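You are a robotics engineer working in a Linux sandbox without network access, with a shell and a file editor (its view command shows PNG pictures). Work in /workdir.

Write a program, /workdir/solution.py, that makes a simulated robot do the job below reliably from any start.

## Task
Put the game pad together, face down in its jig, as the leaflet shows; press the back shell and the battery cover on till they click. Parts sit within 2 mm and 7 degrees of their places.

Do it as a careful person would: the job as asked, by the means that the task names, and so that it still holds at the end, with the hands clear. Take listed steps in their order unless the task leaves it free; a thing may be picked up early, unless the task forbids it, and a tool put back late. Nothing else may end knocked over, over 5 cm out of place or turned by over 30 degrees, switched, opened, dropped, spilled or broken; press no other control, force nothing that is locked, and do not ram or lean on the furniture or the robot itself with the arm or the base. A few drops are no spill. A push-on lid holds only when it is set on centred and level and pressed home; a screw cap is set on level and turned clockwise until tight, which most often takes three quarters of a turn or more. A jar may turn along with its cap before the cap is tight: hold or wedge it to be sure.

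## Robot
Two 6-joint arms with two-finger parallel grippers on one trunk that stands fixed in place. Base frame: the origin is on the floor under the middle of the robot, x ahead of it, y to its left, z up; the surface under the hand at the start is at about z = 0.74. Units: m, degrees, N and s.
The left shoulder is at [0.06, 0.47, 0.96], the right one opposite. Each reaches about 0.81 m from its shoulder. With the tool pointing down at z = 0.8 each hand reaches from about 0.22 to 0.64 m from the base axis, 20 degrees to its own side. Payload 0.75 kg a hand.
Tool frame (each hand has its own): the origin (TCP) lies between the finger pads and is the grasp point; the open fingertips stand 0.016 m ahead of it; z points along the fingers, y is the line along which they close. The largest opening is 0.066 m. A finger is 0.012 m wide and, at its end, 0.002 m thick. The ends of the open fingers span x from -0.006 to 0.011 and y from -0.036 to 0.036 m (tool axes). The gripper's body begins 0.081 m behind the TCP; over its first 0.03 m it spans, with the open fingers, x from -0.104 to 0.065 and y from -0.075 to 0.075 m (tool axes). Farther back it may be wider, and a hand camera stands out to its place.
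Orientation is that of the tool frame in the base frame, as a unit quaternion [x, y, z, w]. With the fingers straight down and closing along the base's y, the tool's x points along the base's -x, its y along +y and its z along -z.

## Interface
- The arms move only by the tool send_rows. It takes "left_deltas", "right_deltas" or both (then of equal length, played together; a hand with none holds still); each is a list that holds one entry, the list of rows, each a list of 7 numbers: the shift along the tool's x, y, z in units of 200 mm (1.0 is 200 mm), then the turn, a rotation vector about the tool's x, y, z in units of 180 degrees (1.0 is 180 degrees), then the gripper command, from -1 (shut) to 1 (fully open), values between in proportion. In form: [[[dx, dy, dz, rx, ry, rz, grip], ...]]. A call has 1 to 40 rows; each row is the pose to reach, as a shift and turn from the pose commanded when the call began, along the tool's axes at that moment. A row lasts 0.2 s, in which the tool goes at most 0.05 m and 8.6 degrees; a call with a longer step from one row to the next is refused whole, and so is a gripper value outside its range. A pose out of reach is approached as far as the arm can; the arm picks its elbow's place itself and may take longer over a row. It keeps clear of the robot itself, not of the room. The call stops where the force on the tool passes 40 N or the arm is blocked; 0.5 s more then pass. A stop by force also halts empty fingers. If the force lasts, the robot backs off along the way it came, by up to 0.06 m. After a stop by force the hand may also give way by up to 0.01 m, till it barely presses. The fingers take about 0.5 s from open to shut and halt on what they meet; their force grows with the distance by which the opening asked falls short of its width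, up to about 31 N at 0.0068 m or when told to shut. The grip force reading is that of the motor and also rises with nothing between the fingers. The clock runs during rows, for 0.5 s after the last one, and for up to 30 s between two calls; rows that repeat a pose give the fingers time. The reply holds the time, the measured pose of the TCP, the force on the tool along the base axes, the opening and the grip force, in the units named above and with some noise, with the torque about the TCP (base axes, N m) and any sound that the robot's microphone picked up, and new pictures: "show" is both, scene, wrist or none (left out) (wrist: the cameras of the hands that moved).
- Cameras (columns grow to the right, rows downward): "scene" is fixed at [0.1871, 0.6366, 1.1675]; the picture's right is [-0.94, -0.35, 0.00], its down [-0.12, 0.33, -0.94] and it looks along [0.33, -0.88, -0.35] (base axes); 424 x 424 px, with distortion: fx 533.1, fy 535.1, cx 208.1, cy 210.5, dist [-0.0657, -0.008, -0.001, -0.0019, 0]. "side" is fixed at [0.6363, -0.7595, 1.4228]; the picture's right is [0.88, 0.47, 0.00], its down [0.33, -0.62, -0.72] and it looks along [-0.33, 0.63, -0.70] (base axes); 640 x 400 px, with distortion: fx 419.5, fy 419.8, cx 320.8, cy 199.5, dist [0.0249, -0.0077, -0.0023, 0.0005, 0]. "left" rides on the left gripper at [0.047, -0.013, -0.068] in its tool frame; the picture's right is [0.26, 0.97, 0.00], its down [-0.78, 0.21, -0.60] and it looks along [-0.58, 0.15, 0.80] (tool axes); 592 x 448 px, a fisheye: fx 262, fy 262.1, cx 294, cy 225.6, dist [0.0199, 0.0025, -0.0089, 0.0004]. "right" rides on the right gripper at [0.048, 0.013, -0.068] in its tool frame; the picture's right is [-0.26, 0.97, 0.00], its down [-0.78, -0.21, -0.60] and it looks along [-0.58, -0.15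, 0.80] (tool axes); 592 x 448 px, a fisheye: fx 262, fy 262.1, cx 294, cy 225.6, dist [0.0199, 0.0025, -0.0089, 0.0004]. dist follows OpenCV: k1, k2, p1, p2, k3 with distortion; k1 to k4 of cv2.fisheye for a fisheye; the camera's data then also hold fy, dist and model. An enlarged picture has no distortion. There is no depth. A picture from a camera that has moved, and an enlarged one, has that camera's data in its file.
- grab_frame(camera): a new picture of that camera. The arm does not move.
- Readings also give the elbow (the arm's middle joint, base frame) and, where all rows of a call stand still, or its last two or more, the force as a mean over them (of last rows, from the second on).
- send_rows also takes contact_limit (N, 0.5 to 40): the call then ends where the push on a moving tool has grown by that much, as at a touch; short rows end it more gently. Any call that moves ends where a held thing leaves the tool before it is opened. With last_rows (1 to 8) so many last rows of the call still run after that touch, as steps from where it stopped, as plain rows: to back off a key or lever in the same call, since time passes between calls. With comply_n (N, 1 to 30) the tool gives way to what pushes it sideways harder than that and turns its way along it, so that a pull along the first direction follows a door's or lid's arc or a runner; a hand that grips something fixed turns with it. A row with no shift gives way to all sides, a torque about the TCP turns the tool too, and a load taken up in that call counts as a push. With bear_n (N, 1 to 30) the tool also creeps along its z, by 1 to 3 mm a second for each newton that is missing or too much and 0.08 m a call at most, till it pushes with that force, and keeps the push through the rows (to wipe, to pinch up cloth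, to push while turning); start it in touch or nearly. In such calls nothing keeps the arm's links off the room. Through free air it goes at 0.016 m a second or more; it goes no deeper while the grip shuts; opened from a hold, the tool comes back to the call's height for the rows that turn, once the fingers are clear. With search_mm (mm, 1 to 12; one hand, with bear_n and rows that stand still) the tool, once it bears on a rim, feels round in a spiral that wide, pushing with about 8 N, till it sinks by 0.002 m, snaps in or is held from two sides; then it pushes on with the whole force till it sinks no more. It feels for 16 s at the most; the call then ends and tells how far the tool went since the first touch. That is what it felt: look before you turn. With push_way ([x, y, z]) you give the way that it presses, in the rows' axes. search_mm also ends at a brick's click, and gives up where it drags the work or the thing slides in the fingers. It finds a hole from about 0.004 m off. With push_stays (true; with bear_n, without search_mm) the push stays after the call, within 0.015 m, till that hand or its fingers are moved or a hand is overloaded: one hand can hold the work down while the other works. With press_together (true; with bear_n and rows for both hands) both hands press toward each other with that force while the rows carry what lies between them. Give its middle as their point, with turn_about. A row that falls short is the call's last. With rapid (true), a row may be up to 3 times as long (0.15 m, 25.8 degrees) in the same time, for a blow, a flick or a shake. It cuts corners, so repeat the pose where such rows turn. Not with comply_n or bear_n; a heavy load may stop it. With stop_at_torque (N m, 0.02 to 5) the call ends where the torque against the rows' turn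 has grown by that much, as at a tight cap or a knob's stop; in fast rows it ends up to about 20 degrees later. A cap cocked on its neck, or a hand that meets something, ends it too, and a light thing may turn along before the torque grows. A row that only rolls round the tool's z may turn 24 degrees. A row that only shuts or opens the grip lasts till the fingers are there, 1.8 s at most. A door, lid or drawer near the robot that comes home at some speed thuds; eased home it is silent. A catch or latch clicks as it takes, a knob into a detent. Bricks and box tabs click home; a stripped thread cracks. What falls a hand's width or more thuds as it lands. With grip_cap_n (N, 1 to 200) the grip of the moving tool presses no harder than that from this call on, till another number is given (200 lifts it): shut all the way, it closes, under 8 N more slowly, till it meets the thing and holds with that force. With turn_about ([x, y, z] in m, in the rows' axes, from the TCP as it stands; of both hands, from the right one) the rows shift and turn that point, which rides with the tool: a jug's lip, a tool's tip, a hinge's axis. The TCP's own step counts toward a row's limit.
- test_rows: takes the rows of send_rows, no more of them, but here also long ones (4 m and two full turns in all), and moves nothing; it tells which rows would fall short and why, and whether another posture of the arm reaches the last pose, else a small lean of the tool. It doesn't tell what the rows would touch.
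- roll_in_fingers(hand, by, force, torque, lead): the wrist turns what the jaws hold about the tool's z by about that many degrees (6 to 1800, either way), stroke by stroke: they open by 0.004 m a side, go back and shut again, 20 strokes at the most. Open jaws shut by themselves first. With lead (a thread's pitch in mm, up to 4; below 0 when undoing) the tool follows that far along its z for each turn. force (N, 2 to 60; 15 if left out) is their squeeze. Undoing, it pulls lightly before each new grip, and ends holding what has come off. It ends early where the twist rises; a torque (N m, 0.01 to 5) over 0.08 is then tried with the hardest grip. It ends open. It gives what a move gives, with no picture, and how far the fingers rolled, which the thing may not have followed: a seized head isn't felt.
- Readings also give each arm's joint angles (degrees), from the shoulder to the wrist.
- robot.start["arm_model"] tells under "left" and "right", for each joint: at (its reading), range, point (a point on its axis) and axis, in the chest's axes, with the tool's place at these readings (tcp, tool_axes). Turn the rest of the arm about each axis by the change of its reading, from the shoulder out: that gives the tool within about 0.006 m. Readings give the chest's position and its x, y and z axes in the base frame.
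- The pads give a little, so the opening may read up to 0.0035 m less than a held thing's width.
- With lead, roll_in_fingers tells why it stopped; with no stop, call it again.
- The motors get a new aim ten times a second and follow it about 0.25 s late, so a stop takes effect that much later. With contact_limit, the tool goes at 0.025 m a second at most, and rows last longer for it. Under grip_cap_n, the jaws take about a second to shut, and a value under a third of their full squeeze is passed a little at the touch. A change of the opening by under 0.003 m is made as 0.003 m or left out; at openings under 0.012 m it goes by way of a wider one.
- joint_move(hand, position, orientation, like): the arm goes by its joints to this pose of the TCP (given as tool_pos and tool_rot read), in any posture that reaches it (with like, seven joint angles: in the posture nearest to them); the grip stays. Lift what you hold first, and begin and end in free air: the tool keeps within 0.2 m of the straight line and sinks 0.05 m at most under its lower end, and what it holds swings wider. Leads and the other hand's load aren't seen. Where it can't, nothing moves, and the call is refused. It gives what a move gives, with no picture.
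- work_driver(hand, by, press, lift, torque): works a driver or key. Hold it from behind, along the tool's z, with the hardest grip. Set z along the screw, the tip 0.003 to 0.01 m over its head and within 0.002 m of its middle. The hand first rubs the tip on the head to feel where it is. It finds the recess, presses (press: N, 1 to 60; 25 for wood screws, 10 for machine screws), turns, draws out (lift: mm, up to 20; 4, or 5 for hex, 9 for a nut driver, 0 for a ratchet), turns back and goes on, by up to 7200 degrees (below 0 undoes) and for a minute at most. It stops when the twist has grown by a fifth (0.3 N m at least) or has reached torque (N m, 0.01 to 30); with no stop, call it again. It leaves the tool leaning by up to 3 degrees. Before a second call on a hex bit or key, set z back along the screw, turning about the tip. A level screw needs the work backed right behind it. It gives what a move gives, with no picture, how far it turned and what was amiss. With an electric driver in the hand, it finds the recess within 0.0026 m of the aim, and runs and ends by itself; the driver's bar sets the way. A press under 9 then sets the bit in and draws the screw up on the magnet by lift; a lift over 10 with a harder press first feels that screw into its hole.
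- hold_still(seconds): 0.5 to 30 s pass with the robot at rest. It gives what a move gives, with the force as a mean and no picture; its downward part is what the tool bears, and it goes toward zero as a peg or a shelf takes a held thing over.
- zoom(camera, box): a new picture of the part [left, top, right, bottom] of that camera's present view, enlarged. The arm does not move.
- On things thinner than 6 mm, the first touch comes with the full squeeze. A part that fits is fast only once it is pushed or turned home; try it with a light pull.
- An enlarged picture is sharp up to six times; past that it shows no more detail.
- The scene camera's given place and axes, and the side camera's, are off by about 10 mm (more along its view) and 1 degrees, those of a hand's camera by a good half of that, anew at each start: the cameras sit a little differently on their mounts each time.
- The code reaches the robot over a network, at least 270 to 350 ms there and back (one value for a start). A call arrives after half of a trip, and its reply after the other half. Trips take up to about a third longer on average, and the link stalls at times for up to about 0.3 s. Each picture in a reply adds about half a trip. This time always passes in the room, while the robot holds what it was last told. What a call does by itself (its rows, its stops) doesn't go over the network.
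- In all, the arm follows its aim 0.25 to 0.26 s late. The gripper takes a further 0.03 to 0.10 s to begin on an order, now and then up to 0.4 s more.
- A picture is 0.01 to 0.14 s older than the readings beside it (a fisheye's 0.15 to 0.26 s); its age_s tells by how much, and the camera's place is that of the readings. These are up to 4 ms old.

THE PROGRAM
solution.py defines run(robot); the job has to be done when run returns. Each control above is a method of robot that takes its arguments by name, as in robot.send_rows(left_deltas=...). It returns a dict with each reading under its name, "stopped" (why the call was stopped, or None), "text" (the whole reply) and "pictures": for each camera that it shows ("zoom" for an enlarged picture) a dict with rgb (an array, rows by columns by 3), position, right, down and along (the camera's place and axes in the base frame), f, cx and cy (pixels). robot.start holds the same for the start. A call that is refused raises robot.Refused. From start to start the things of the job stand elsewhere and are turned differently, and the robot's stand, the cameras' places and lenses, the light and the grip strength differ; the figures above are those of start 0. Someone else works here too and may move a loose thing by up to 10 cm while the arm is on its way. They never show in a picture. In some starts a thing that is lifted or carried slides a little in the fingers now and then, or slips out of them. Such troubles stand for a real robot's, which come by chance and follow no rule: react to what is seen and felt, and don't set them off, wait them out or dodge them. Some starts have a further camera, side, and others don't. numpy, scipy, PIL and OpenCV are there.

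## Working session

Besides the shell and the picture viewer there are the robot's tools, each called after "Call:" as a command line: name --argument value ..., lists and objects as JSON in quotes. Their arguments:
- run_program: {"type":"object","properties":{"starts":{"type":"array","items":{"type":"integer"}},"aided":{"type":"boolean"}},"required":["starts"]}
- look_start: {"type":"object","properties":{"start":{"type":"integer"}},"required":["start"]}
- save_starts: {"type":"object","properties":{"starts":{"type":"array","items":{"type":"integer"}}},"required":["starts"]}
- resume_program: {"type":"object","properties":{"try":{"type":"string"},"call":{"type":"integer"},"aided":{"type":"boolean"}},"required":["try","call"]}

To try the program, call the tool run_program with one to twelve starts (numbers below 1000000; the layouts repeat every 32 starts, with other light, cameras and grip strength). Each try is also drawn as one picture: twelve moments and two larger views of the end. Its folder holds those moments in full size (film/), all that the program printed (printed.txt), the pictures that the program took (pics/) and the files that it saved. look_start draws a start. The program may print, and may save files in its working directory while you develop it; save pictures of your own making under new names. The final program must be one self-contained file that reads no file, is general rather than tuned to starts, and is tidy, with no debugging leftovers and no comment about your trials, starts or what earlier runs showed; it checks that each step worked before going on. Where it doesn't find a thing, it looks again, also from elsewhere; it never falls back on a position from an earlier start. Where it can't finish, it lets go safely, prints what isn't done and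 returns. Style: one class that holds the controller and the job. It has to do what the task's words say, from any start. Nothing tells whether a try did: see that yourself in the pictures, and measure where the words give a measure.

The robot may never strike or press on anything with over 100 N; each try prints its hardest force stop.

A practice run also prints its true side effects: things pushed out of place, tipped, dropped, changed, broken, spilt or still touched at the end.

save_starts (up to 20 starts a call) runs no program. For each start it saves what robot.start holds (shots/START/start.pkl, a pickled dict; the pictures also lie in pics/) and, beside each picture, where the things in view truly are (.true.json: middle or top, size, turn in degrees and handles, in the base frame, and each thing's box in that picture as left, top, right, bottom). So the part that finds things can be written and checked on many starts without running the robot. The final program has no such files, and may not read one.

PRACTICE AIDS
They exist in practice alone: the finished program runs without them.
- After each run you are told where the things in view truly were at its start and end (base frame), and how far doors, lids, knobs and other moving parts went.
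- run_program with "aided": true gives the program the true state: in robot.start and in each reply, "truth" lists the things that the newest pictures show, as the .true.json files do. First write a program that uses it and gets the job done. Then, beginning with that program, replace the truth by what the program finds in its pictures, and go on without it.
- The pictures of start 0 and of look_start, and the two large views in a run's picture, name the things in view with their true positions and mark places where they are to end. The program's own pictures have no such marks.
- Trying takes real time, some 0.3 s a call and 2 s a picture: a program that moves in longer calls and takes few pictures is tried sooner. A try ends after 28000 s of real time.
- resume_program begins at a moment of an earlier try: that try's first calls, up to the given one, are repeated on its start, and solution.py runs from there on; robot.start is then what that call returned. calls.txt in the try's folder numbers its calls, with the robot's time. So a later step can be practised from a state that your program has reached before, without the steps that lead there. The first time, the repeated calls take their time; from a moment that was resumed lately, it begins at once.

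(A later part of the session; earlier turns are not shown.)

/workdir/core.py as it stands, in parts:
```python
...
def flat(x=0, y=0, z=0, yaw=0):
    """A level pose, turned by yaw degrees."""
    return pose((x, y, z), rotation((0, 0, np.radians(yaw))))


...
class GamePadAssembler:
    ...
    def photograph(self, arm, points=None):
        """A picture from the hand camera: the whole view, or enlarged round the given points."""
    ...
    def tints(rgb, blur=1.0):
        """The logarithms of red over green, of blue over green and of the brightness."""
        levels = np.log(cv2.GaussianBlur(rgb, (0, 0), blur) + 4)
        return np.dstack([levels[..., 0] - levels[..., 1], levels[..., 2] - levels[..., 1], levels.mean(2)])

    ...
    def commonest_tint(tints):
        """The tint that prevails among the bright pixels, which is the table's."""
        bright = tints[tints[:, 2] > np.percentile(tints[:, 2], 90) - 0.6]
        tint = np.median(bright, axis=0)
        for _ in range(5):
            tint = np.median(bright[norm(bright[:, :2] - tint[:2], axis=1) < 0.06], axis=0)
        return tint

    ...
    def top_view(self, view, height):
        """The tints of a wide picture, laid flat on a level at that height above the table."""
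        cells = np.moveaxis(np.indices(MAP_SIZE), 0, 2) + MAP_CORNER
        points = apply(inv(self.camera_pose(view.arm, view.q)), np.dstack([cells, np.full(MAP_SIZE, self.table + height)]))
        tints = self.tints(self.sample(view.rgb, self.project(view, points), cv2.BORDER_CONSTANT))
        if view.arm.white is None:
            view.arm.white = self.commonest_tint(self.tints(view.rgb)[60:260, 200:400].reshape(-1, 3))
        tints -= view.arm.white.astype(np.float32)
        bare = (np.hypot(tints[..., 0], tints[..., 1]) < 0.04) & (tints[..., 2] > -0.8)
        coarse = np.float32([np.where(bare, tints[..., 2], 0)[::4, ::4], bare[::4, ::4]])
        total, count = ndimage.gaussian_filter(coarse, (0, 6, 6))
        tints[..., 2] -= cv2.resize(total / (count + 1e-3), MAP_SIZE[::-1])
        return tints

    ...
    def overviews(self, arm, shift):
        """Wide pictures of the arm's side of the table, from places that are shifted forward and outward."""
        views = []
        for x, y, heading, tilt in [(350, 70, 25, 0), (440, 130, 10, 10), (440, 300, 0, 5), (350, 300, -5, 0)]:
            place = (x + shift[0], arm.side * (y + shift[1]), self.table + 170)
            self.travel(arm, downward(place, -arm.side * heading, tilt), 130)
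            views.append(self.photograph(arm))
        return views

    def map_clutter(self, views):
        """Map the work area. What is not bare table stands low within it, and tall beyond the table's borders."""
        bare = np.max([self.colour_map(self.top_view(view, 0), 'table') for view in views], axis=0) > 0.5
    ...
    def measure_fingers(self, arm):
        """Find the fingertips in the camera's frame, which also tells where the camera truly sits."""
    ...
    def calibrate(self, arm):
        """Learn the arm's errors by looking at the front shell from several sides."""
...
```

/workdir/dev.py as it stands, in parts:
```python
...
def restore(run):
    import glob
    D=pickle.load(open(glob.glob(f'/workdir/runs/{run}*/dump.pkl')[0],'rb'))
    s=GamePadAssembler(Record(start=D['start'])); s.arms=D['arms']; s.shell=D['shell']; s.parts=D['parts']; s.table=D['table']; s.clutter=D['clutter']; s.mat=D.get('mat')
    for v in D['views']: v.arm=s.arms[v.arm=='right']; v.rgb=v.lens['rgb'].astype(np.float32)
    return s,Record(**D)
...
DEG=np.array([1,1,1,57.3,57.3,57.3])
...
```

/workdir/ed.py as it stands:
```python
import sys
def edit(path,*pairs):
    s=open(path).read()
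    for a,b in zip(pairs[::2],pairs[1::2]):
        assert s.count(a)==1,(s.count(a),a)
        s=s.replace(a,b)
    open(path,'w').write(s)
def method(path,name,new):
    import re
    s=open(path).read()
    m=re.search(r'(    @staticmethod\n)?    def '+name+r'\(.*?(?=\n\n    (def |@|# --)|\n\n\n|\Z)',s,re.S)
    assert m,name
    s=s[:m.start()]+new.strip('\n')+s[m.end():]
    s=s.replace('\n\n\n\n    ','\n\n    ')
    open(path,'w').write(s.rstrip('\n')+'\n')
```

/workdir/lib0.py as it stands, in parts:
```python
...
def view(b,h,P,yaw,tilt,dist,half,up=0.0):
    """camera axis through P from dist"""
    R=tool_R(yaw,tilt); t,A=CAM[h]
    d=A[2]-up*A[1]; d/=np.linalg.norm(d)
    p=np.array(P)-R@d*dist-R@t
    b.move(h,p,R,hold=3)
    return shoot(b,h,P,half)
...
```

Call:
run_program --starts '[39,3,10,11,12,13,46,47]'

```text
start 39: the program crashed; ended at 30 s after 15 calls; force stops 0; side effects: none; picture: runs/033_start39/film.png
truly, at the start (base frame, m): orange pad button middle [0.505, 0.112, 0.746], turned 178.0 degrees; cream pad button middle [0.333, -0.236, 0.746], turned 41.0 degrees; cream pad button middle [0.391, -0.039, 0.746], turned -168.0 degrees; orange pad button middle [0.603, -0.141, 0.746], turned -92.0 degrees; direction key middle [0.398, 0.035, 0.746], turned -11.0 degrees; start key strip middle [0.334, -0.077, 0.745], turned 116.0 degrees; contact rubber middle [0.371, 0.192, 0.756], turned -92.0 degrees; contact rubber middle [0.368, 0.116, 0.756], turned -92.0 degrees; pad circuit board middle [0.43, 0.152, 0.758], turned -92.0 degrees; battery pack middle [0.57, -0.021, 0.744], turned 65.0 degrees; back shell middle [0.403, -0.306, 0.749], turned -13.0 degrees; battery cover middle [0.527, -0.188, 0.746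], turned 88.0 degrees; ribbed rest middle [0.4, 0.153, 0.747], turned -92.0 degrees; front shell middle [0.475, -0.05, 0.759], turned -90.0 degrees; yellow plug middle [0.484, 0.397, 0.746], turned -90.0 degrees; yellow lead middle [0.372, 0.431, 0.743]
truly, at the end (base frame, m): orange pad button middle [0.505, 0.112, 0.746], turned 178.0 degrees; cream pad button middle [0.333, -0.236, 0.746], turned 41.0 degrees; cream pad button middle [0.391, -0.039, 0.746], turned -168.0 degrees; orange pad button middle [0.603, -0.141, 0.746], turned -92.0 degrees; direction key middle [0.398, 0.035, 0.746], turned -11.0 degrees; start key strip middle [0.334, -0.077, 0.745], turned 116.0 degrees; contact rubber middle [0.371, 0.192, 0.756], turned -92.0 degrees; contact rubber middle [0.368, 0.116, 0.756], turned -92.0 degrees; pad circuit board middle [0.43, 0.152, 0.758], turned -92.0 degrees; battery pack middle [0.57, -0.021, 0.744], turned 65.0 degrees; back shell middle [0.403, -0.306, 0.749], turned -13.0 degrees; battery cover middle [0.527, -0.188, 0.746], turned 88.0 degrees; ribbed rest middle [0.4, 0.153, 0.747], turned -92.0 degrees; polish bottle middle [0.3, -0.432, 0.776], turned -95.0 degrees; alcohol bottle middle [0.375, -0.432, 0.783], turned -80.0 degrees; swab tube middle [0.455, -0.431, 0.783], turned -85.0 degrees
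variant 1
Traceback (most recent call last):
  File "solution.py", line 9, in run
    full(robot)
    ~~~~^^^^^^^
  File "/workdir/dev.py", line 103, in full
    s.prepare()
    ~~~~~~~~~^^
  File "/workdir/core.py", line 916, in prepare
    self.measure_fingers(arm)
    ~~~~~~~~~~~~~~~~~~~~^^^^^
  File "/workdir/core.py", line 841, in measure_fingers
    results += [self.fit(view, shape, 'dark', flat(z=depth) @ arm.tips, spread(9, 9, 9, 0.8, 0.8)) for depth in (0, 12, -12)]
                ~~~~~~~~^^^^^^^^^^^^^^^^^^^^^^^^^^^^^^^^^^^^^^^^^^^^^^^^^^^^^^^^^^^^^^^^^^^^^^^^^^
  File "/workdir/dev.py", line 33, in fit
    r=super().fit(view,shape,colour,guess,cov,obstacles,turns); d=difference(guess,r.pose)
  File "/workdir/core.py", line 681, in fit
    tints -= np.r_[view.arm.white[:2], np.percentile(tints[..., 2], 80)].astype(np.float32)
                   ~~~~~~~~~~~~~~^^^^
TypeError: 'NoneType' object is not subscriptable

start 3: the program crashed; ended at 32 s after 15 calls; force stops 0; side effects: none; picture: runs/033_start3/film.png
truly, at the start (base frame, m): orange pad button middle [0.588, 0.037, 0.746], turned 149.0 degrees; cream pad button middle [0.671, -0.364, 0.746], turned -62.0 degrees; cream pad button middle [0.351, -0.114, 0.746], turned -8.0 degrees; orange pad button middle [0.422, -0.236, 0.746], turned -84.0 degrees; direction key middle [0.403, 0.134, 0.746], turned 104.0 degrees; start key strip middle [0.602, -0.138, 0.745], turned -158.0 degrees; contact rubber middle [0.501, 0.185, 0.756], turned -78.0 degrees; contact rubber middle [0.518, 0.111, 0.756], turned -78.0 degrees; pad circuit board middle [0.569, 0.161, 0.758], turned -78.0 degrees; battery pack middle [0.403, -0.3, 0.744], turned 35.0 degrees; back shell middle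 [0.537, -0.281, 0.749], turned 4.0 degrees; battery cover middle [0.412, 0.056, 0.746], turned 126.0 degrees; front shell middle [0.525, -0.1, 0.759], turned -90.0 degrees; alcohol bottle middle [0.425, -0.482, 0.783], turned -80.0 degrees; polish bottle middle [0.35, -0.482, 0.776], turned -95.0 degrees; swab tube middle [0.505, -0.481, 0.783], turned -85.0 degrees
truly, at the end (base frame, m): orange pad button middle [0.588, 0.037, 0.746], turned 149.0 degrees; cream pad button middle [0.671, -0.364, 0.746], turned -62.0 degrees; cream pad button middle [0.351, -0.114, 0.746], turned -8.0 degrees; orange pad button middle [0.422, -0.236, 0.746], turned -84.0 degrees; direction key middle [0.403, 0.134, 0.746], turned 104.0 degrees; start key strip middle [0.602, -0.138, 0.745], turned -158.0 degrees; contact rubber middle [0.501, 0.185, 0.756], turned -78.0 degrees; contact rubber middle [0.518, 0.111, 0.756], turned -78.0 degrees; pad circuit board middle [0.569, 0.161, 0.758], turned -78.0 degrees; battery pack middle [0.403, -0.3, 0.744], turned 35.0 degrees; back shell middle [0.537, -0.281, 0.749], turned 4.0 degrees; battery cover middle [0.412, 0.056, 0.746], turned 126.0 degrees; ribbed rest middle [0.54, 0.155, 0.747], turned -78.0 degrees; polish bottle middle [0.35, -0.482, 0.776], turned -95.0 degrees; yellow lead middle [0.422, 0.381, 0.743]; yellow plug middle [0.534, 0.347, 0.746], turned -90.0 degrees
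variant 1
Traceback (most recent call last):
  File "solution.py", line 9, in run
    full(robot)
    ~~~~^^^^^^^
  File "/workdir/dev.py", line 103, in full
    s.prepare()
    ~~~~~~~~~^^
  File "/workdir/core.py", line 916, in prepare
    self.measure_fingers(arm)
    ~~~~~~~~~~~~~~~~~~~~^^^^^
  File "/workdir/core.py", line 841, in measure_fingers
    results += [self.fit(view, shape, 'dark', flat(z=depth) @ arm.tips, spread(9, 9, 9, 0.8, 0.8)) for depth in (0, 12, -12)]
                ~~~~~~~~^^^^^^^^^^^^^^^^^^^^^^^^^^^^^^^^^^^^^^^^^^^^^^^^^^^^^^^^^^^^^^^^^^^^^^^^^^
  File "/workdir/dev.py", line 33, in fit
    r=super().fit(view,shape,colour,guess,cov,obstacles,turns); d=difference(guess,r.pose)
  File "/workdir/core.py", line 681, in fit
    tints -= np.r_[view.arm.white[:2], np.percentile(tints[..., 2], 80)].astype(np.float32)
                   ~~~~~~~~~~~~~~^^^^
TypeError: 'NoneType' object is not subscriptable

start 10: the program crashed; ended at 31 s after 15 calls; force stops 0; side effects: none; picture: runs/033_start10/film.png
truly, at the start (base frame, m): orange pad button middle [0.333, -0.306, 0.746], turned -36.0 degrees; cream pad button middle [0.605, -0.249, 0.746], turned -89.0 degrees; cream pad button middle [0.391, -0.373, 0.746], turned -147.0 degrees; orange pad button middle [0.387, -0.091, 0.746], turned 171.0 degrees; direction key middle [0.378, -0.046, 0.746], turned -174.0 degrees; start key strip middle [0.388, -0.289, 0.745], turned 98.0 degrees; contact rubber middle [0.514, 0.162, 0.756], turned -88.0 degrees; contact rubber middle [0.516, 0.086, 0.756], turned -88.0 degrees; pad circuit board middle [0.576, 0.126, 0.758], turned -88.0 degrees; battery pack middle [0.305, 0.054, 0.744], turned -28.0 degrees; back shell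 middle [0.505, -0.269, 0.749], turned -174.0 degrees; battery cover middle [0.381, 0.07, 0.746], turned -35.0 degrees; front shell middle [0.475, -0.1, 0.759], turned -90.0 degrees; ribbed rest middle [0.546, 0.125, 0.747], turned -88.0 degrees; polish bottle middle [0.3, -0.482, 0.776], turned -95.0 degrees; alcohol bottle middle [0.375, -0.482, 0.783], turned -80.0 degrees
truly, at the end (base frame, m): orange pad button middle [0.333, -0.306, 0.746], turned -36.0 degrees; cream pad button middle [0.605, -0.249, 0.746], turned -89.0 degrees; cream pad button middle [0.391, -0.373, 0.746], turned -147.0 degrees; orange pad button middle [0.387, -0.091, 0.746], turned 171.0 degrees; direction key middle [0.378, -0.046, 0.746], turned -174.0 degrees; start key strip middle [0.388, -0.289, 0.745], turned 98.0 degrees; contact rubber middle [0.514, 0.162, 0.756], turned -88.0 degrees; contact rubber middle [0.516, 0.086, 0.756], turned -88.0 degrees; pad circuit board middle [0.576, 0.126, 0.758], turned -88.0 degrees; battery pack middle [0.305, 0.054, 0.744], turned -28.0 degrees; back shell middle [0.505, -0.269, 0.749], turned -174.0 degrees; battery cover middle [0.381, 0.07, 0.746], turned -35.0 degrees; ribbed rest middle [0.546, 0.125, 0.747], turned -88.0 degrees; yellow plug middle [0.484, 0.347, 0.746], turned -90.0 degrees; polish bottle middle [0.3, -0.482, 0.776], turned -95.0 degrees; alcohol bottle middle [0.375, -0.482, 0.783], turned -80.0 degrees
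variant 1
Traceback (most recent call last):
  File "solution.py", line 9, in run
    full(robot)
    ~~~~^^^^^^^
  File "/workdir/dev.py", line 103, in full
    s.prepare()
    ~~~~~~~~~^^
  File "/workdir/core.py", line 916, in prepare
    self.measure_fingers(arm)
    ~~~~~~~~~~~~~~~~~~~~^^^^^
  File "/workdir/core.py", line 841, in measure_fingers
    results += [self.fit(view, shape, 'dark', flat(z=depth) @ arm.tips, spread(9, 9, 9, 0.8, 0.8)) for depth in (0, 12, -12)]
                ~~~~~~~~^^^^^^^^^^^^^^^^^^^^^^^^^^^^^^^^^^^^^^^^^^^^^^^^^^^^^^^^^^^^^^^^^^^^^^^^^^
  File "/workdir/dev.py", line 33, in fit
    r=super().fit(view,shape,colour,guess,cov,obstacles,turns); d=difference(guess,r.pose)
  File "/workdir/core.py", line 681, in fit
    tints -= np.r_[view.arm.white[:2], np.percentile(tints[..., 2], 80)].astype(np.float32)
                   ~~~~~~~~~~~~~~^^^^
TypeError: 'NoneType' object is not subscriptable

start 11: the program crashed; ended at 32 s after 15 calls; force stops 0; side effects: none; picture: runs/033_start11/film.png
truly, at the start (base frame, m): orange pad button middle [0.402, 0.014, 0.746], turned -110.0 degrees; cream pad button middle [0.288, -0.069, 0.746], turned -142.0 degrees; cream pad button middle [0.362, -0.046, 0.746], turned 33.0 degrees; orange pad button middle [0.439, -0.158, 0.746], turned -93.0 degrees; direction key middle [0.59, 0.014, 0.746], turned -89.0 degrees; start key strip middle [0.336, 0.031, 0.745], turned 95.0 degrees; contact rubber middle [0.52, 0.249, 0.756], turned -99.0 degrees; contact rubber middle [0.508, 0.174, 0.756], turned -99.0 degrees; pad circuit board middle [0.574, 0.202, 0.758], turned -99.0 degrees; battery pack middle [0.357, 0.126, 0.744], turned 141.0 degrees; back shell middle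 [0.564, -0.205, 0.749], turned 90.0 degrees; battery cover middle [0.348, -0.14, 0.746], turned 107.0 degrees; ribbed rest middle [0.545, 0.207, 0.747], turned -99.0 degrees; front shell middle [0.475, 0.0, 0.759], turned -90.0 degrees; yellow plug middle [0.484, 0.447, 0.746], turned -90.0 degrees; yellow lead middle [0.372, 0.481, 0.743]
truly, at the end (base frame, m): orange pad button middle [0.402, 0.014, 0.746], turned -110.0 degrees; cream pad button middle [0.288, -0.069, 0.746], turned -142.0 degrees; cream pad button middle [0.362, -0.046, 0.746], turned 33.0 degrees; orange pad button middle [0.439, -0.158, 0.746], turned -93.0 degrees; direction key middle [0.59, 0.014, 0.746], turned -89.0 degrees; start key strip middle [0.336, 0.031, 0.745], turned 95.0 degrees; contact rubber middle [0.52, 0.249, 0.756], turned -99.0 degrees; contact rubber middle [0.508, 0.174, 0.756], turned -99.0 degrees; pad circuit board middle [0.574, 0.202, 0.758], turned -99.0 degrees; battery pack middle [0.357, 0.126, 0.744], turned 141.0 degrees; back shell middle [0.564, -0.205, 0.749], turned 90.0 degrees; battery cover middle [0.348, -0.14, 0.746], turned 107.0 degrees; polish bottle middle [0.3, -0.382, 0.776], turned -95.0 degrees; alcohol bottle middle [0.375, -0.382, 0.783], turned -80.0 degrees; ribbed rest middle [0.545, 0.207, 0.747], turned -99.0 degrees; front shell middle [0.475, 0.0, 0.759], turned -90.0 degrees
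variant 1
Traceback (most recent call last):
  File "solution.py", line 9, in run
    full(robot)
    ~~~~^^^^^^^
  File "/workdir/dev.py", line 103, in full
    s.prepare()
    ~~~~~~~~~^^
  File "/workdir/core.py", line 916, in prepare
    self.measure_fingers(arm)
    ~~~~~~~~~~~~~~~~~~~~^^^^^
  File "/workdir/core.py", line 841, in measure_fingers
    results += [self.fit(view, shape, 'dark', flat(z=depth) @ arm.tips, spread(9, 9, 9, 0.8, 0.8)) for depth in (0, 12, -12)]
                ~~~~~~~~^^^^^^^^^^^^^^^^^^^^^^^^^^^^^^^^^^^^^^^^^^^^^^^^^^^^^^^^^^^^^^^^^^^^^^^^^^
  File "/workdir/dev.py", line 33, in fit
    r=super().fit(view,shape,colour,guess,cov,obstacles,turns); d=difference(guess,r.pose)
  File "/workdir/core.py", line 681, in fit
    tints -= np.r_[view.arm.white[:2], np.percentile(tints[..., 2], 80)].astype(np.float32)
                   ~~~~~~~~~~~~~~^^^^
TypeError: 'NoneType' object is not subscriptable

start 12: the program crashed; ended at 31 s after 15 calls; force stops 0; side effects: none; picture: runs/033_start12/film.png
truly, at the start (base frame, m): orange pad button middle [0.405, -0.068, 0.746], turned 121.0 degrees; cream pad button middle [0.37, -0.052, 0.746], turned -11.0 degrees; cream pad button middle [0.33, -0.337, 0.746], turned -109.0 degrees; orange pad button middle [0.594, -0.033, 0.746], turned -127.0 degrees; direction key middle [0.332, -0.124, 0.746], turned 66.0 degrees; start key strip middle [0.556, -0.095, 0.745], turned -60.0 degrees; contact rubber middle [0.394, 0.187, 0.756], turned -122.0 degrees; contact rubber middle [0.354, 0.122, 0.756], turned -122.0 degrees; pad circuit board middle [0.426, 0.122, 0.758], turned -122.0 degrees; battery pack middle [0.372, -0.272, 0.744], turned -11.0 degrees; back shell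 middle [0.53, -0.337, 0.749], turned -54.0 degrees; battery cover middle [0.3, -0.254, 0.746], turned 63.0 degrees; ribbed rest middle [0.4, 0.138, 0.747], turned -122.0 degrees; front shell middle [0.475, -0.1, 0.759], turned -90.0 degrees; yellow lead middle [0.372, 0.381, 0.743]; yellow plug middle [0.484, 0.347, 0.746], turned -90.0 degrees
truly, at the end (base frame, m): orange pad button middle [0.405, -0.068, 0.746], turned 121.0 degrees; cream pad button middle [0.37, -0.052, 0.746], turned -11.0 degrees; cream pad button middle [0.33, -0.337, 0.746], turned -109.0 degrees; orange pad button middle [0.594, -0.033, 0.746], turned -127.0 degrees; direction key middle [0.332, -0.124, 0.746], turned 66.0 degrees; start key strip middle [0.556, -0.095, 0.745], turned -60.0 degrees; contact rubber middle [0.394, 0.187, 0.756], turned -122.0 degrees; contact rubber middle [0.354, 0.122, 0.756], turned -122.0 degrees; pad circuit board middle [0.426, 0.122, 0.758], turned -122.0 degrees; battery pack middle [0.372, -0.272, 0.744], turned -11.0 degrees; back shell middle [0.53, -0.337, 0.749], turned -54.0 degrees; battery cover middle [0.3, -0.254, 0.746], turned 63.0 degrees; ribbed rest middle [0.4, 0.138, 0.747], turned -122.0 degrees; yellow plug middle [0.484, 0.347, 0.746], turned -90.0 degrees; polish bottle middle [0.3, -0.482, 0.776], turned -95.0 degrees; alcohol bottle middle [0.375, -0.482, 0.783], turned -80.0 degrees
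variant 0
Traceback (most recent call last):
  File "solution.py", line 9, in run
    full(robot)
    ~~~~^^^^^^^
  File "/workdir/dev.py", line 103, in full
    s.prepare()
    ~~~~~~~~~^^
  File "/workdir/core.py", line 916, in prepare
    self.measure_fingers(arm)
    ~~~~~~~~~~~~~~~~~~~~^^^^^
  File "/workdir/core.py", line 841, in measure_fingers
    results += [self.fit(view, shape, 'dark', flat(z=depth) @ arm.tips, spread(9, 9, 9, 0.8, 0.8)) for depth in (0, 12, -12)]
                ~~~~~~~~^^^^^^^^^^^^^^^^^^^^^^^^^^^^^^^^^^^^^^^^^^^^^^^^^^^^^^^^^^^^^^^^^^^^^^^^^^
  File "/workdir/dev.py", line 33, in fit
    r=super().fit(view,shape,colour,guess,cov,obstacles,turns); d=difference(guess,r.pose)
  File "/workdir/core.py", line 681, in fit
    tints -= np.r_[view.arm.white[:2], np.percentile(tints[..., 2], 80)].astype(np.float32)
                   ~~~~~~~~~~~~~~^^^^
TypeError: 'NoneType' object is not subscriptable

start 13: the program crashed; ended at 31 s after 15 calls; force stops 0; side effects: none; picture: runs/033_start13/film.png
truly, at the start (base frame, m): orange pad button middle [0.378, -0.192, 0.746], turned -76.0 degrees; cream pad button middle [0.42, -0.102, 0.746], turned -58.0 degrees; cream pad button middle [0.55, -0.13, 0.746], turned 39.0 degrees; orange pad button middle [0.366, -0.227, 0.746], turned 64.0 degrees; direction key middle [0.384, 0.194, 0.746], turned 92.0 degrees; start key strip middle [0.37, 0.06, 0.745], turned -18.0 degrees; contact rubber middle [0.539, 0.24, 0.756], turned -90.0 degrees; contact rubber middle [0.54, 0.164, 0.756], turned -90.0 degrees; pad circuit board middle [0.601, 0.202, 0.758], turned -90.0 degrees; battery pack middle [0.551, -0.189, 0.744], turned -25.0 degrees; back shell middle [0.579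, -0.282, 0.749], turned 11.0 degrees; battery cover middle [0.345, -0.058, 0.746], turned 67.0 degrees; alcohol bottle middle [0.425, -0.382, 0.783], turned -80.0 degrees; polish bottle middle [0.35, -0.382, 0.776], turned -95.0 degrees; swab tube middle [0.505, -0.381, 0.783], turned -85.0 degrees; contact spray can middle [0.585, -0.38, 0.792], turned -105.0 degrees
truly, at the end (base frame, m): orange pad button middle [0.378, -0.192, 0.746], turned -76.0 degrees; cream pad button middle [0.42, -0.102, 0.746], turned -58.0 degrees; cream pad button middle [0.55, -0.13, 0.746], turned 39.0 degrees; orange pad button middle [0.366, -0.227, 0.746], turned 64.0 degrees; direction key middle [0.384, 0.194, 0.746], turned 92.0 degrees; start key strip middle [0.37, 0.06, 0.745], turned -18.0 degrees; contact rubber middle [0.539, 0.24, 0.756], turned -90.0 degrees; contact rubber middle [0.54, 0.164, 0.756], turned -90.0 degrees; pad circuit board middle [0.601, 0.202, 0.758], turned -90.0 degrees; battery pack middle [0.551, -0.189, 0.744], turned -25.0 degrees; back shell middle [0.579, -0.282, 0.749], turned 11.0 degrees; battery cover middle [0.345, -0.058, 0.746], turned 67.0 degrees; polish bottle middle [0.35, -0.382, 0.776], turned -95.0 degrees; ribbed rest middle [0.571, 0.202, 0.747], turned -90.0 degrees; alcohol bottle middle [0.425, -0.382, 0.783], turned -80.0 degrees; front shell middle [0.525, 0.0, 0.759], turned -90.0 degrees
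variant 1
Traceback (most recent call last):
  File "solution.py", line 9, in run
    full(robot)
    ~~~~^^^^^^^
  File "/workdir/dev.py", line 103, in full
    s.prepare()
    ~~~~~~~~~^^
  File "/workdir/core.py", line 916, in prepare
    self.measure_fingers(arm)
    ~~~~~~~~~~~~~~~~~~~~^^^^^
  File "/workdir/core.py", line 841, in measure_fingers
    results += [self.fit(view, shape, 'dark', flat(z=depth) @ arm.tips, spread(9, 9, 9, 0.8, 0.8)) for depth in (0, 12, -12)]
                ~~~~~~~~^^^^^^^^^^^^^^^^^^^^^^^^^^^^^^^^^^^^^^^^^^^^^^^^^^^^^^^^^^^^^^^^^^^^^^^^^^
  File "/workdir/dev.py", line 33, in fit
    r=super().fit(view,shape,colour,guess,cov,obstacles,turns); d=difference(guess,r.pose)
  File "/workdir/core.py", line 681, in fit
    tints -= np.r_[view.arm.white[:2], np.percentile(tints[..., 2], 80)].astype(np.float32)
                   ~~~~~~~~~~~~~~^^^^
TypeError: 'NoneType' object is not subscriptable

start 46: the program crashed; ended at 31 s after 15 calls; force stops 0; side effects: none; picture: runs/033_start46/film.png
truly, at the start (base frame, m): orange pad button middle [0.398, -0.016, 0.746], turned -64.0 degrees; cream pad button middle [0.372, -0.096, 0.746], turned 138.0 degrees; cream pad button middle [0.386, 0.016, 0.746], turned 94.0 degrees; orange pad button middle [0.297, -0.124, 0.746], turned -133.0 degrees; direction key middle [0.505, 0.386, 0.746], turned 116.0 degrees; start key strip middle [0.299, 0.083, 0.745], turned -178.0 degrees; contact rubber middle [0.489, 0.296, 0.756], turned -90.0 degrees; contact rubber middle [0.489, 0.22, 0.756], turned -90.0 degrees; pad circuit board middle [0.55, 0.258, 0.758], turned -90.0 degrees; battery pack middle [0.391, 0.204, 0.744], turned 69.0 degrees; back shell middle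 [0.529, -0.127, 0.749], turned 29.0 degrees; battery cover middle [0.392, -0.169, 0.746], turned -88.0 degrees; alcohol bottle middle [0.375, -0.332, 0.783], turned -80.0 degrees; front shell middle [0.475, 0.05, 0.759], turned -90.0 degrees; polish bottle middle [0.3, -0.332, 0.776], turned -95.0 degrees; swab tube middle [0.455, -0.331, 0.783], turned -85.0 degrees
truly, at the end (base frame, m): orange pad button middle [0.398, -0.016, 0.746], turned -64.0 degrees; cream pad button middle [0.372, -0.096, 0.746], turned 138.0 degrees; cream pad button middle [0.386, 0.016, 0.746], turned 94.0 degrees; orange pad button middle [0.297, -0.124, 0.746], turned -133.0 degrees; direction key middle [0.505, 0.386, 0.746], turned 116.0 degrees; start key strip middle [0.299, 0.083, 0.745], turned -178.0 degrees; contact rubber middle [0.489, 0.296, 0.756], turned -90.0 degrees; contact rubber middle [0.489, 0.22, 0.756], turned -90.0 degrees; pad circuit board middle [0.55, 0.258, 0.758], turned -90.0 degrees; battery pack middle [0.391, 0.204, 0.744], turned 69.0 degrees; back shell middle [0.529, -0.127, 0.749], turned 29.0 degrees; battery cover middle [0.392, -0.169, 0.746], turned -88.0 degrees; polish bottle middle [0.3, -0.332, 0.776], turned -95.0 degrees; front shell middle [0.475, 0.05, 0.759], turned -90.0 degrees; alcohol bottle middle [0.375, -0.332, 0.783], turned -80.0 degrees; ribbed rest middle [0.52, 0.258, 0.747], turned -90.0 degrees
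variant 0
Traceback (most recent call last):
  File "solution.py", line 9, in run
    full(robot)
    ~~~~^^^^^^^
  File "/workdir/dev.py", line 103, in full
    s.prepare()
    ~~~~~~~~~^^
  File "/workdir/core.py", line 916, in prepare
    self.measure_fingers(arm)
    ~~~~~~~~~~~~~~~~~~~~^^^^^
  File "/workdir/core.py", line 841, in measure_fingers
    results += [self.fit(view, shape, 'dark', flat(z=depth) @ arm.tips, spread(9, 9, 9, 0.8, 0.8)) for depth in (0, 12, -12)]
                ~~~~~~~~^^^^^^^^^^^^^^^^^^^^^^^^^^^^^^^^^^^^^^^^^^^^^^^^^^^^^^^^^^^^^^^^^^^^^^^^^^
  File "/workdir/dev.py", line 33, in fit
    r=super().fit(view,shape,colour,guess,cov,obstacles,turns); d=difference(guess,r.pose)
  File "/workdir/core.py", line 681, in fit
    tints -= np.r_[view.arm.white[:2], np.percentile(tints[..., 2], 80)].astype(np.float32)
                   ~~~~~~~~~~~~~~^^^^
TypeError: 'NoneType' object is not subscriptable

start 47: the program crashed; ended at 30 s after 15 calls; force stops 0; side effects: none; picture: runs/033_start47/film.png
truly, at the start (base frame, m): orange pad button middle [0.561, -0.173, 0.746], turned 59.0 degrees; cream pad button middle [0.405, -0.086, 0.746], turned -166.0 degrees; cream pad button middle [0.573, -0.092, 0.746], turned -138.0 degrees; orange pad button middle [0.546, -0.241, 0.746], turned 14.0 degrees; direction key middle [0.376, -0.274, 0.746], turned 27.0 degrees; start key strip middle [0.451, -0.421, 0.745], turned -110.0 degrees; contact rubber middle [0.491, 0.111, 0.756], turned -81.0 degrees; contact rubber middle [0.503, 0.036, 0.756], turned -81.0 degrees; pad circuit board middle [0.557, 0.083, 0.758], turned -81.0 degrees; battery pack middle [0.354, -0.126, 0.744], turned 31.0 degrees; back shell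 middle [0.564, -0.366, 0.749], turned -83.0 degrees; battery cover middle [0.452, -0.284, 0.746], turned -85.0 degrees; front shell middle [0.475, -0.15, 0.759], turned -90.0 degrees; alcohol bottle middle [0.375, -0.532, 0.783], turned -80.0 degrees; swab tube middle [0.455, -0.531, 0.783], turned -85.0 degrees; polish bottle middle [0.3, -0.532, 0.776], turned -95.0 degrees
truly, at the end (base frame, m): orange pad button middle [0.561, -0.173, 0.746], turned 59.0 degrees; cream pad button middle [0.405, -0.086, 0.746], turned -166.0 degrees; cream pad button middle [0.573, -0.092, 0.746], turned -138.0 degrees; orange pad button middle [0.546, -0.241, 0.746], turned 14.0 degrees; direction key middle [0.376, -0.274, 0.746], turned 27.0 degrees; start key strip middle [0.451, -0.421, 0.745], turned -110.0 degrees; contact rubber middle [0.491, 0.111, 0.756], turned -81.0 degrees; contact rubber middle [0.503, 0.036, 0.756], turned -81.0 degrees; pad circuit board middle [0.557, 0.083, 0.758], turned -81.0 degrees; battery pack middle [0.354, -0.126, 0.744], turned 31.0 degrees; back shell middle [0.564, -0.366, 0.749], turned -83.0 degrees; battery cover middle [0.452, -0.284, 0.746], turned -85.0 degrees; ribbed rest middle [0.528, 0.079, 0.747], turned -81.0 degrees; yellow plug middle [0.484, 0.297, 0.746], turned -90.0 degrees; yellow lead middle [0.372, 0.331, 0.743]; yellow plug middle [0.49, 0.363, 0.746], turned -90.0 degrees
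variant 0
Traceback (most recent call last):
  File "solution.py", line 9, in run
    full(robot)
    ~~~~^^^^^^^
  File "/workdir/dev.py", line 103, in full
    s.prepare()
    ~~~~~~~~~^^
  File "/workdir/core.py", line 916, in prepare
    self.measure_fingers(arm)
    ~~~~~~~~~~~~~~~~~~~~^^^^^
  File "/workdir/core.py", line 841, in measure_fingers
    results += [self.fit(view, shape, 'dark', flat(z=depth) @ arm.tips, spread(9, 9, 9, 0.8, 0.8)) for depth in (0, 12, -12)]
                ~~~~~~~~^^^^^^^^^^^^^^^^^^^^^^^^^^^^^^^^^^^^^^^^^^^^^^^^^^^^^^^^^^^^^^^^^^^^^^^^^^
  File "/workdir/dev.py", line 33, in fit
    r=super().fit(view,shape,colour,guess,cov,obstacles,turns); d=difference(guess,r.pose)
  File "/workdir/core.py", line 681, in fit
    tints -= np.r_[view.arm.white[:2], np.percentile(tints[..., 2], 80)].astype(np.float32)
                   ~~~~~~~~~~~~~~^^^^
TypeError: 'NoneType' object is not subscriptable
```

```bash
cd /workdir && cat > e1.py <<'E'
from ed import *
P='core.py'
edit(P,'''        if view.arm.white is None:
            view.arm.white = self.commonest_tint(self.tints(view.rgb)[60:260, 200:400].reshape(-1, 3))
''','','''            views.append(self.photograph(arm))
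        return views
''','''            views.append(self.photograph(arm))
        if arm.white is None:
            arm.white = self.commonest_tint(self.tints(views[0].rgb)[60:260, 200:400].reshape(-1, 3))
        return views
''')
E
python e1.py; rm -rf runs/033*; cat > t12.py <<'E'
# smoke test of measure_fingers and calibrate on stored pictures
from dev import *
s,D=restore('030_start39')
arm=s.arms[0]; arm.tips=inv(arm.mount)@flat(3,0,16)
it=iter([v for v in D.views[8:]])
def photo(arm,points=None):
    while True:
        v=next(it)
        if (points is None)==(v.lens.get('model')=='fisheye'): arm.q=v.q; return v
s.photograph=photo; s.travel=lambda *a:None
def sg(arm,o): arm.opening=o-0.1
s.set_grip=sg
s.measure_fingers(arm); print(arm.tips, arm.mount@arm.tips)
s.sightings=[]
o=s.fit
def f(*a):
    r=o(*a); print(round(r.match,2),end=' '); return r
s.fit=f
s.calibrate(arm); print(s.shell.pose,np.degrees(arm.errors[:6]),arm.errors[6:]*DEG)
E
python t12.py
```

```text
[[  0.26   0.97   0.     2.78]
 [ -0.77   0.21  -0.6  -20.29]
 [ -0.58   0.15   0.8  107.65]
 [  0.     0.     0.     1.  ]] [[ 1.  0.  0.  3.]
 [ 0.  1.  0.  0.]
 [-0.  0.  1. 16.]
 [ 0.  0.  0.  1.]]
0.66 0.91 0.92 0.93 0.95 0.91 0.98 [[ -0.01   1.     0.   476.39]
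 [ -1.    -0.01  -0.   -55.29]
 [ -0.     0.     1.   740.67]
 [  0.     0.     0.     1.  ]] [-0.   -0.44  0.46  1.98 -2.31  1.76] [ 0.91 -0.92 -0.5  -0.14  0.14 -0.01]
```

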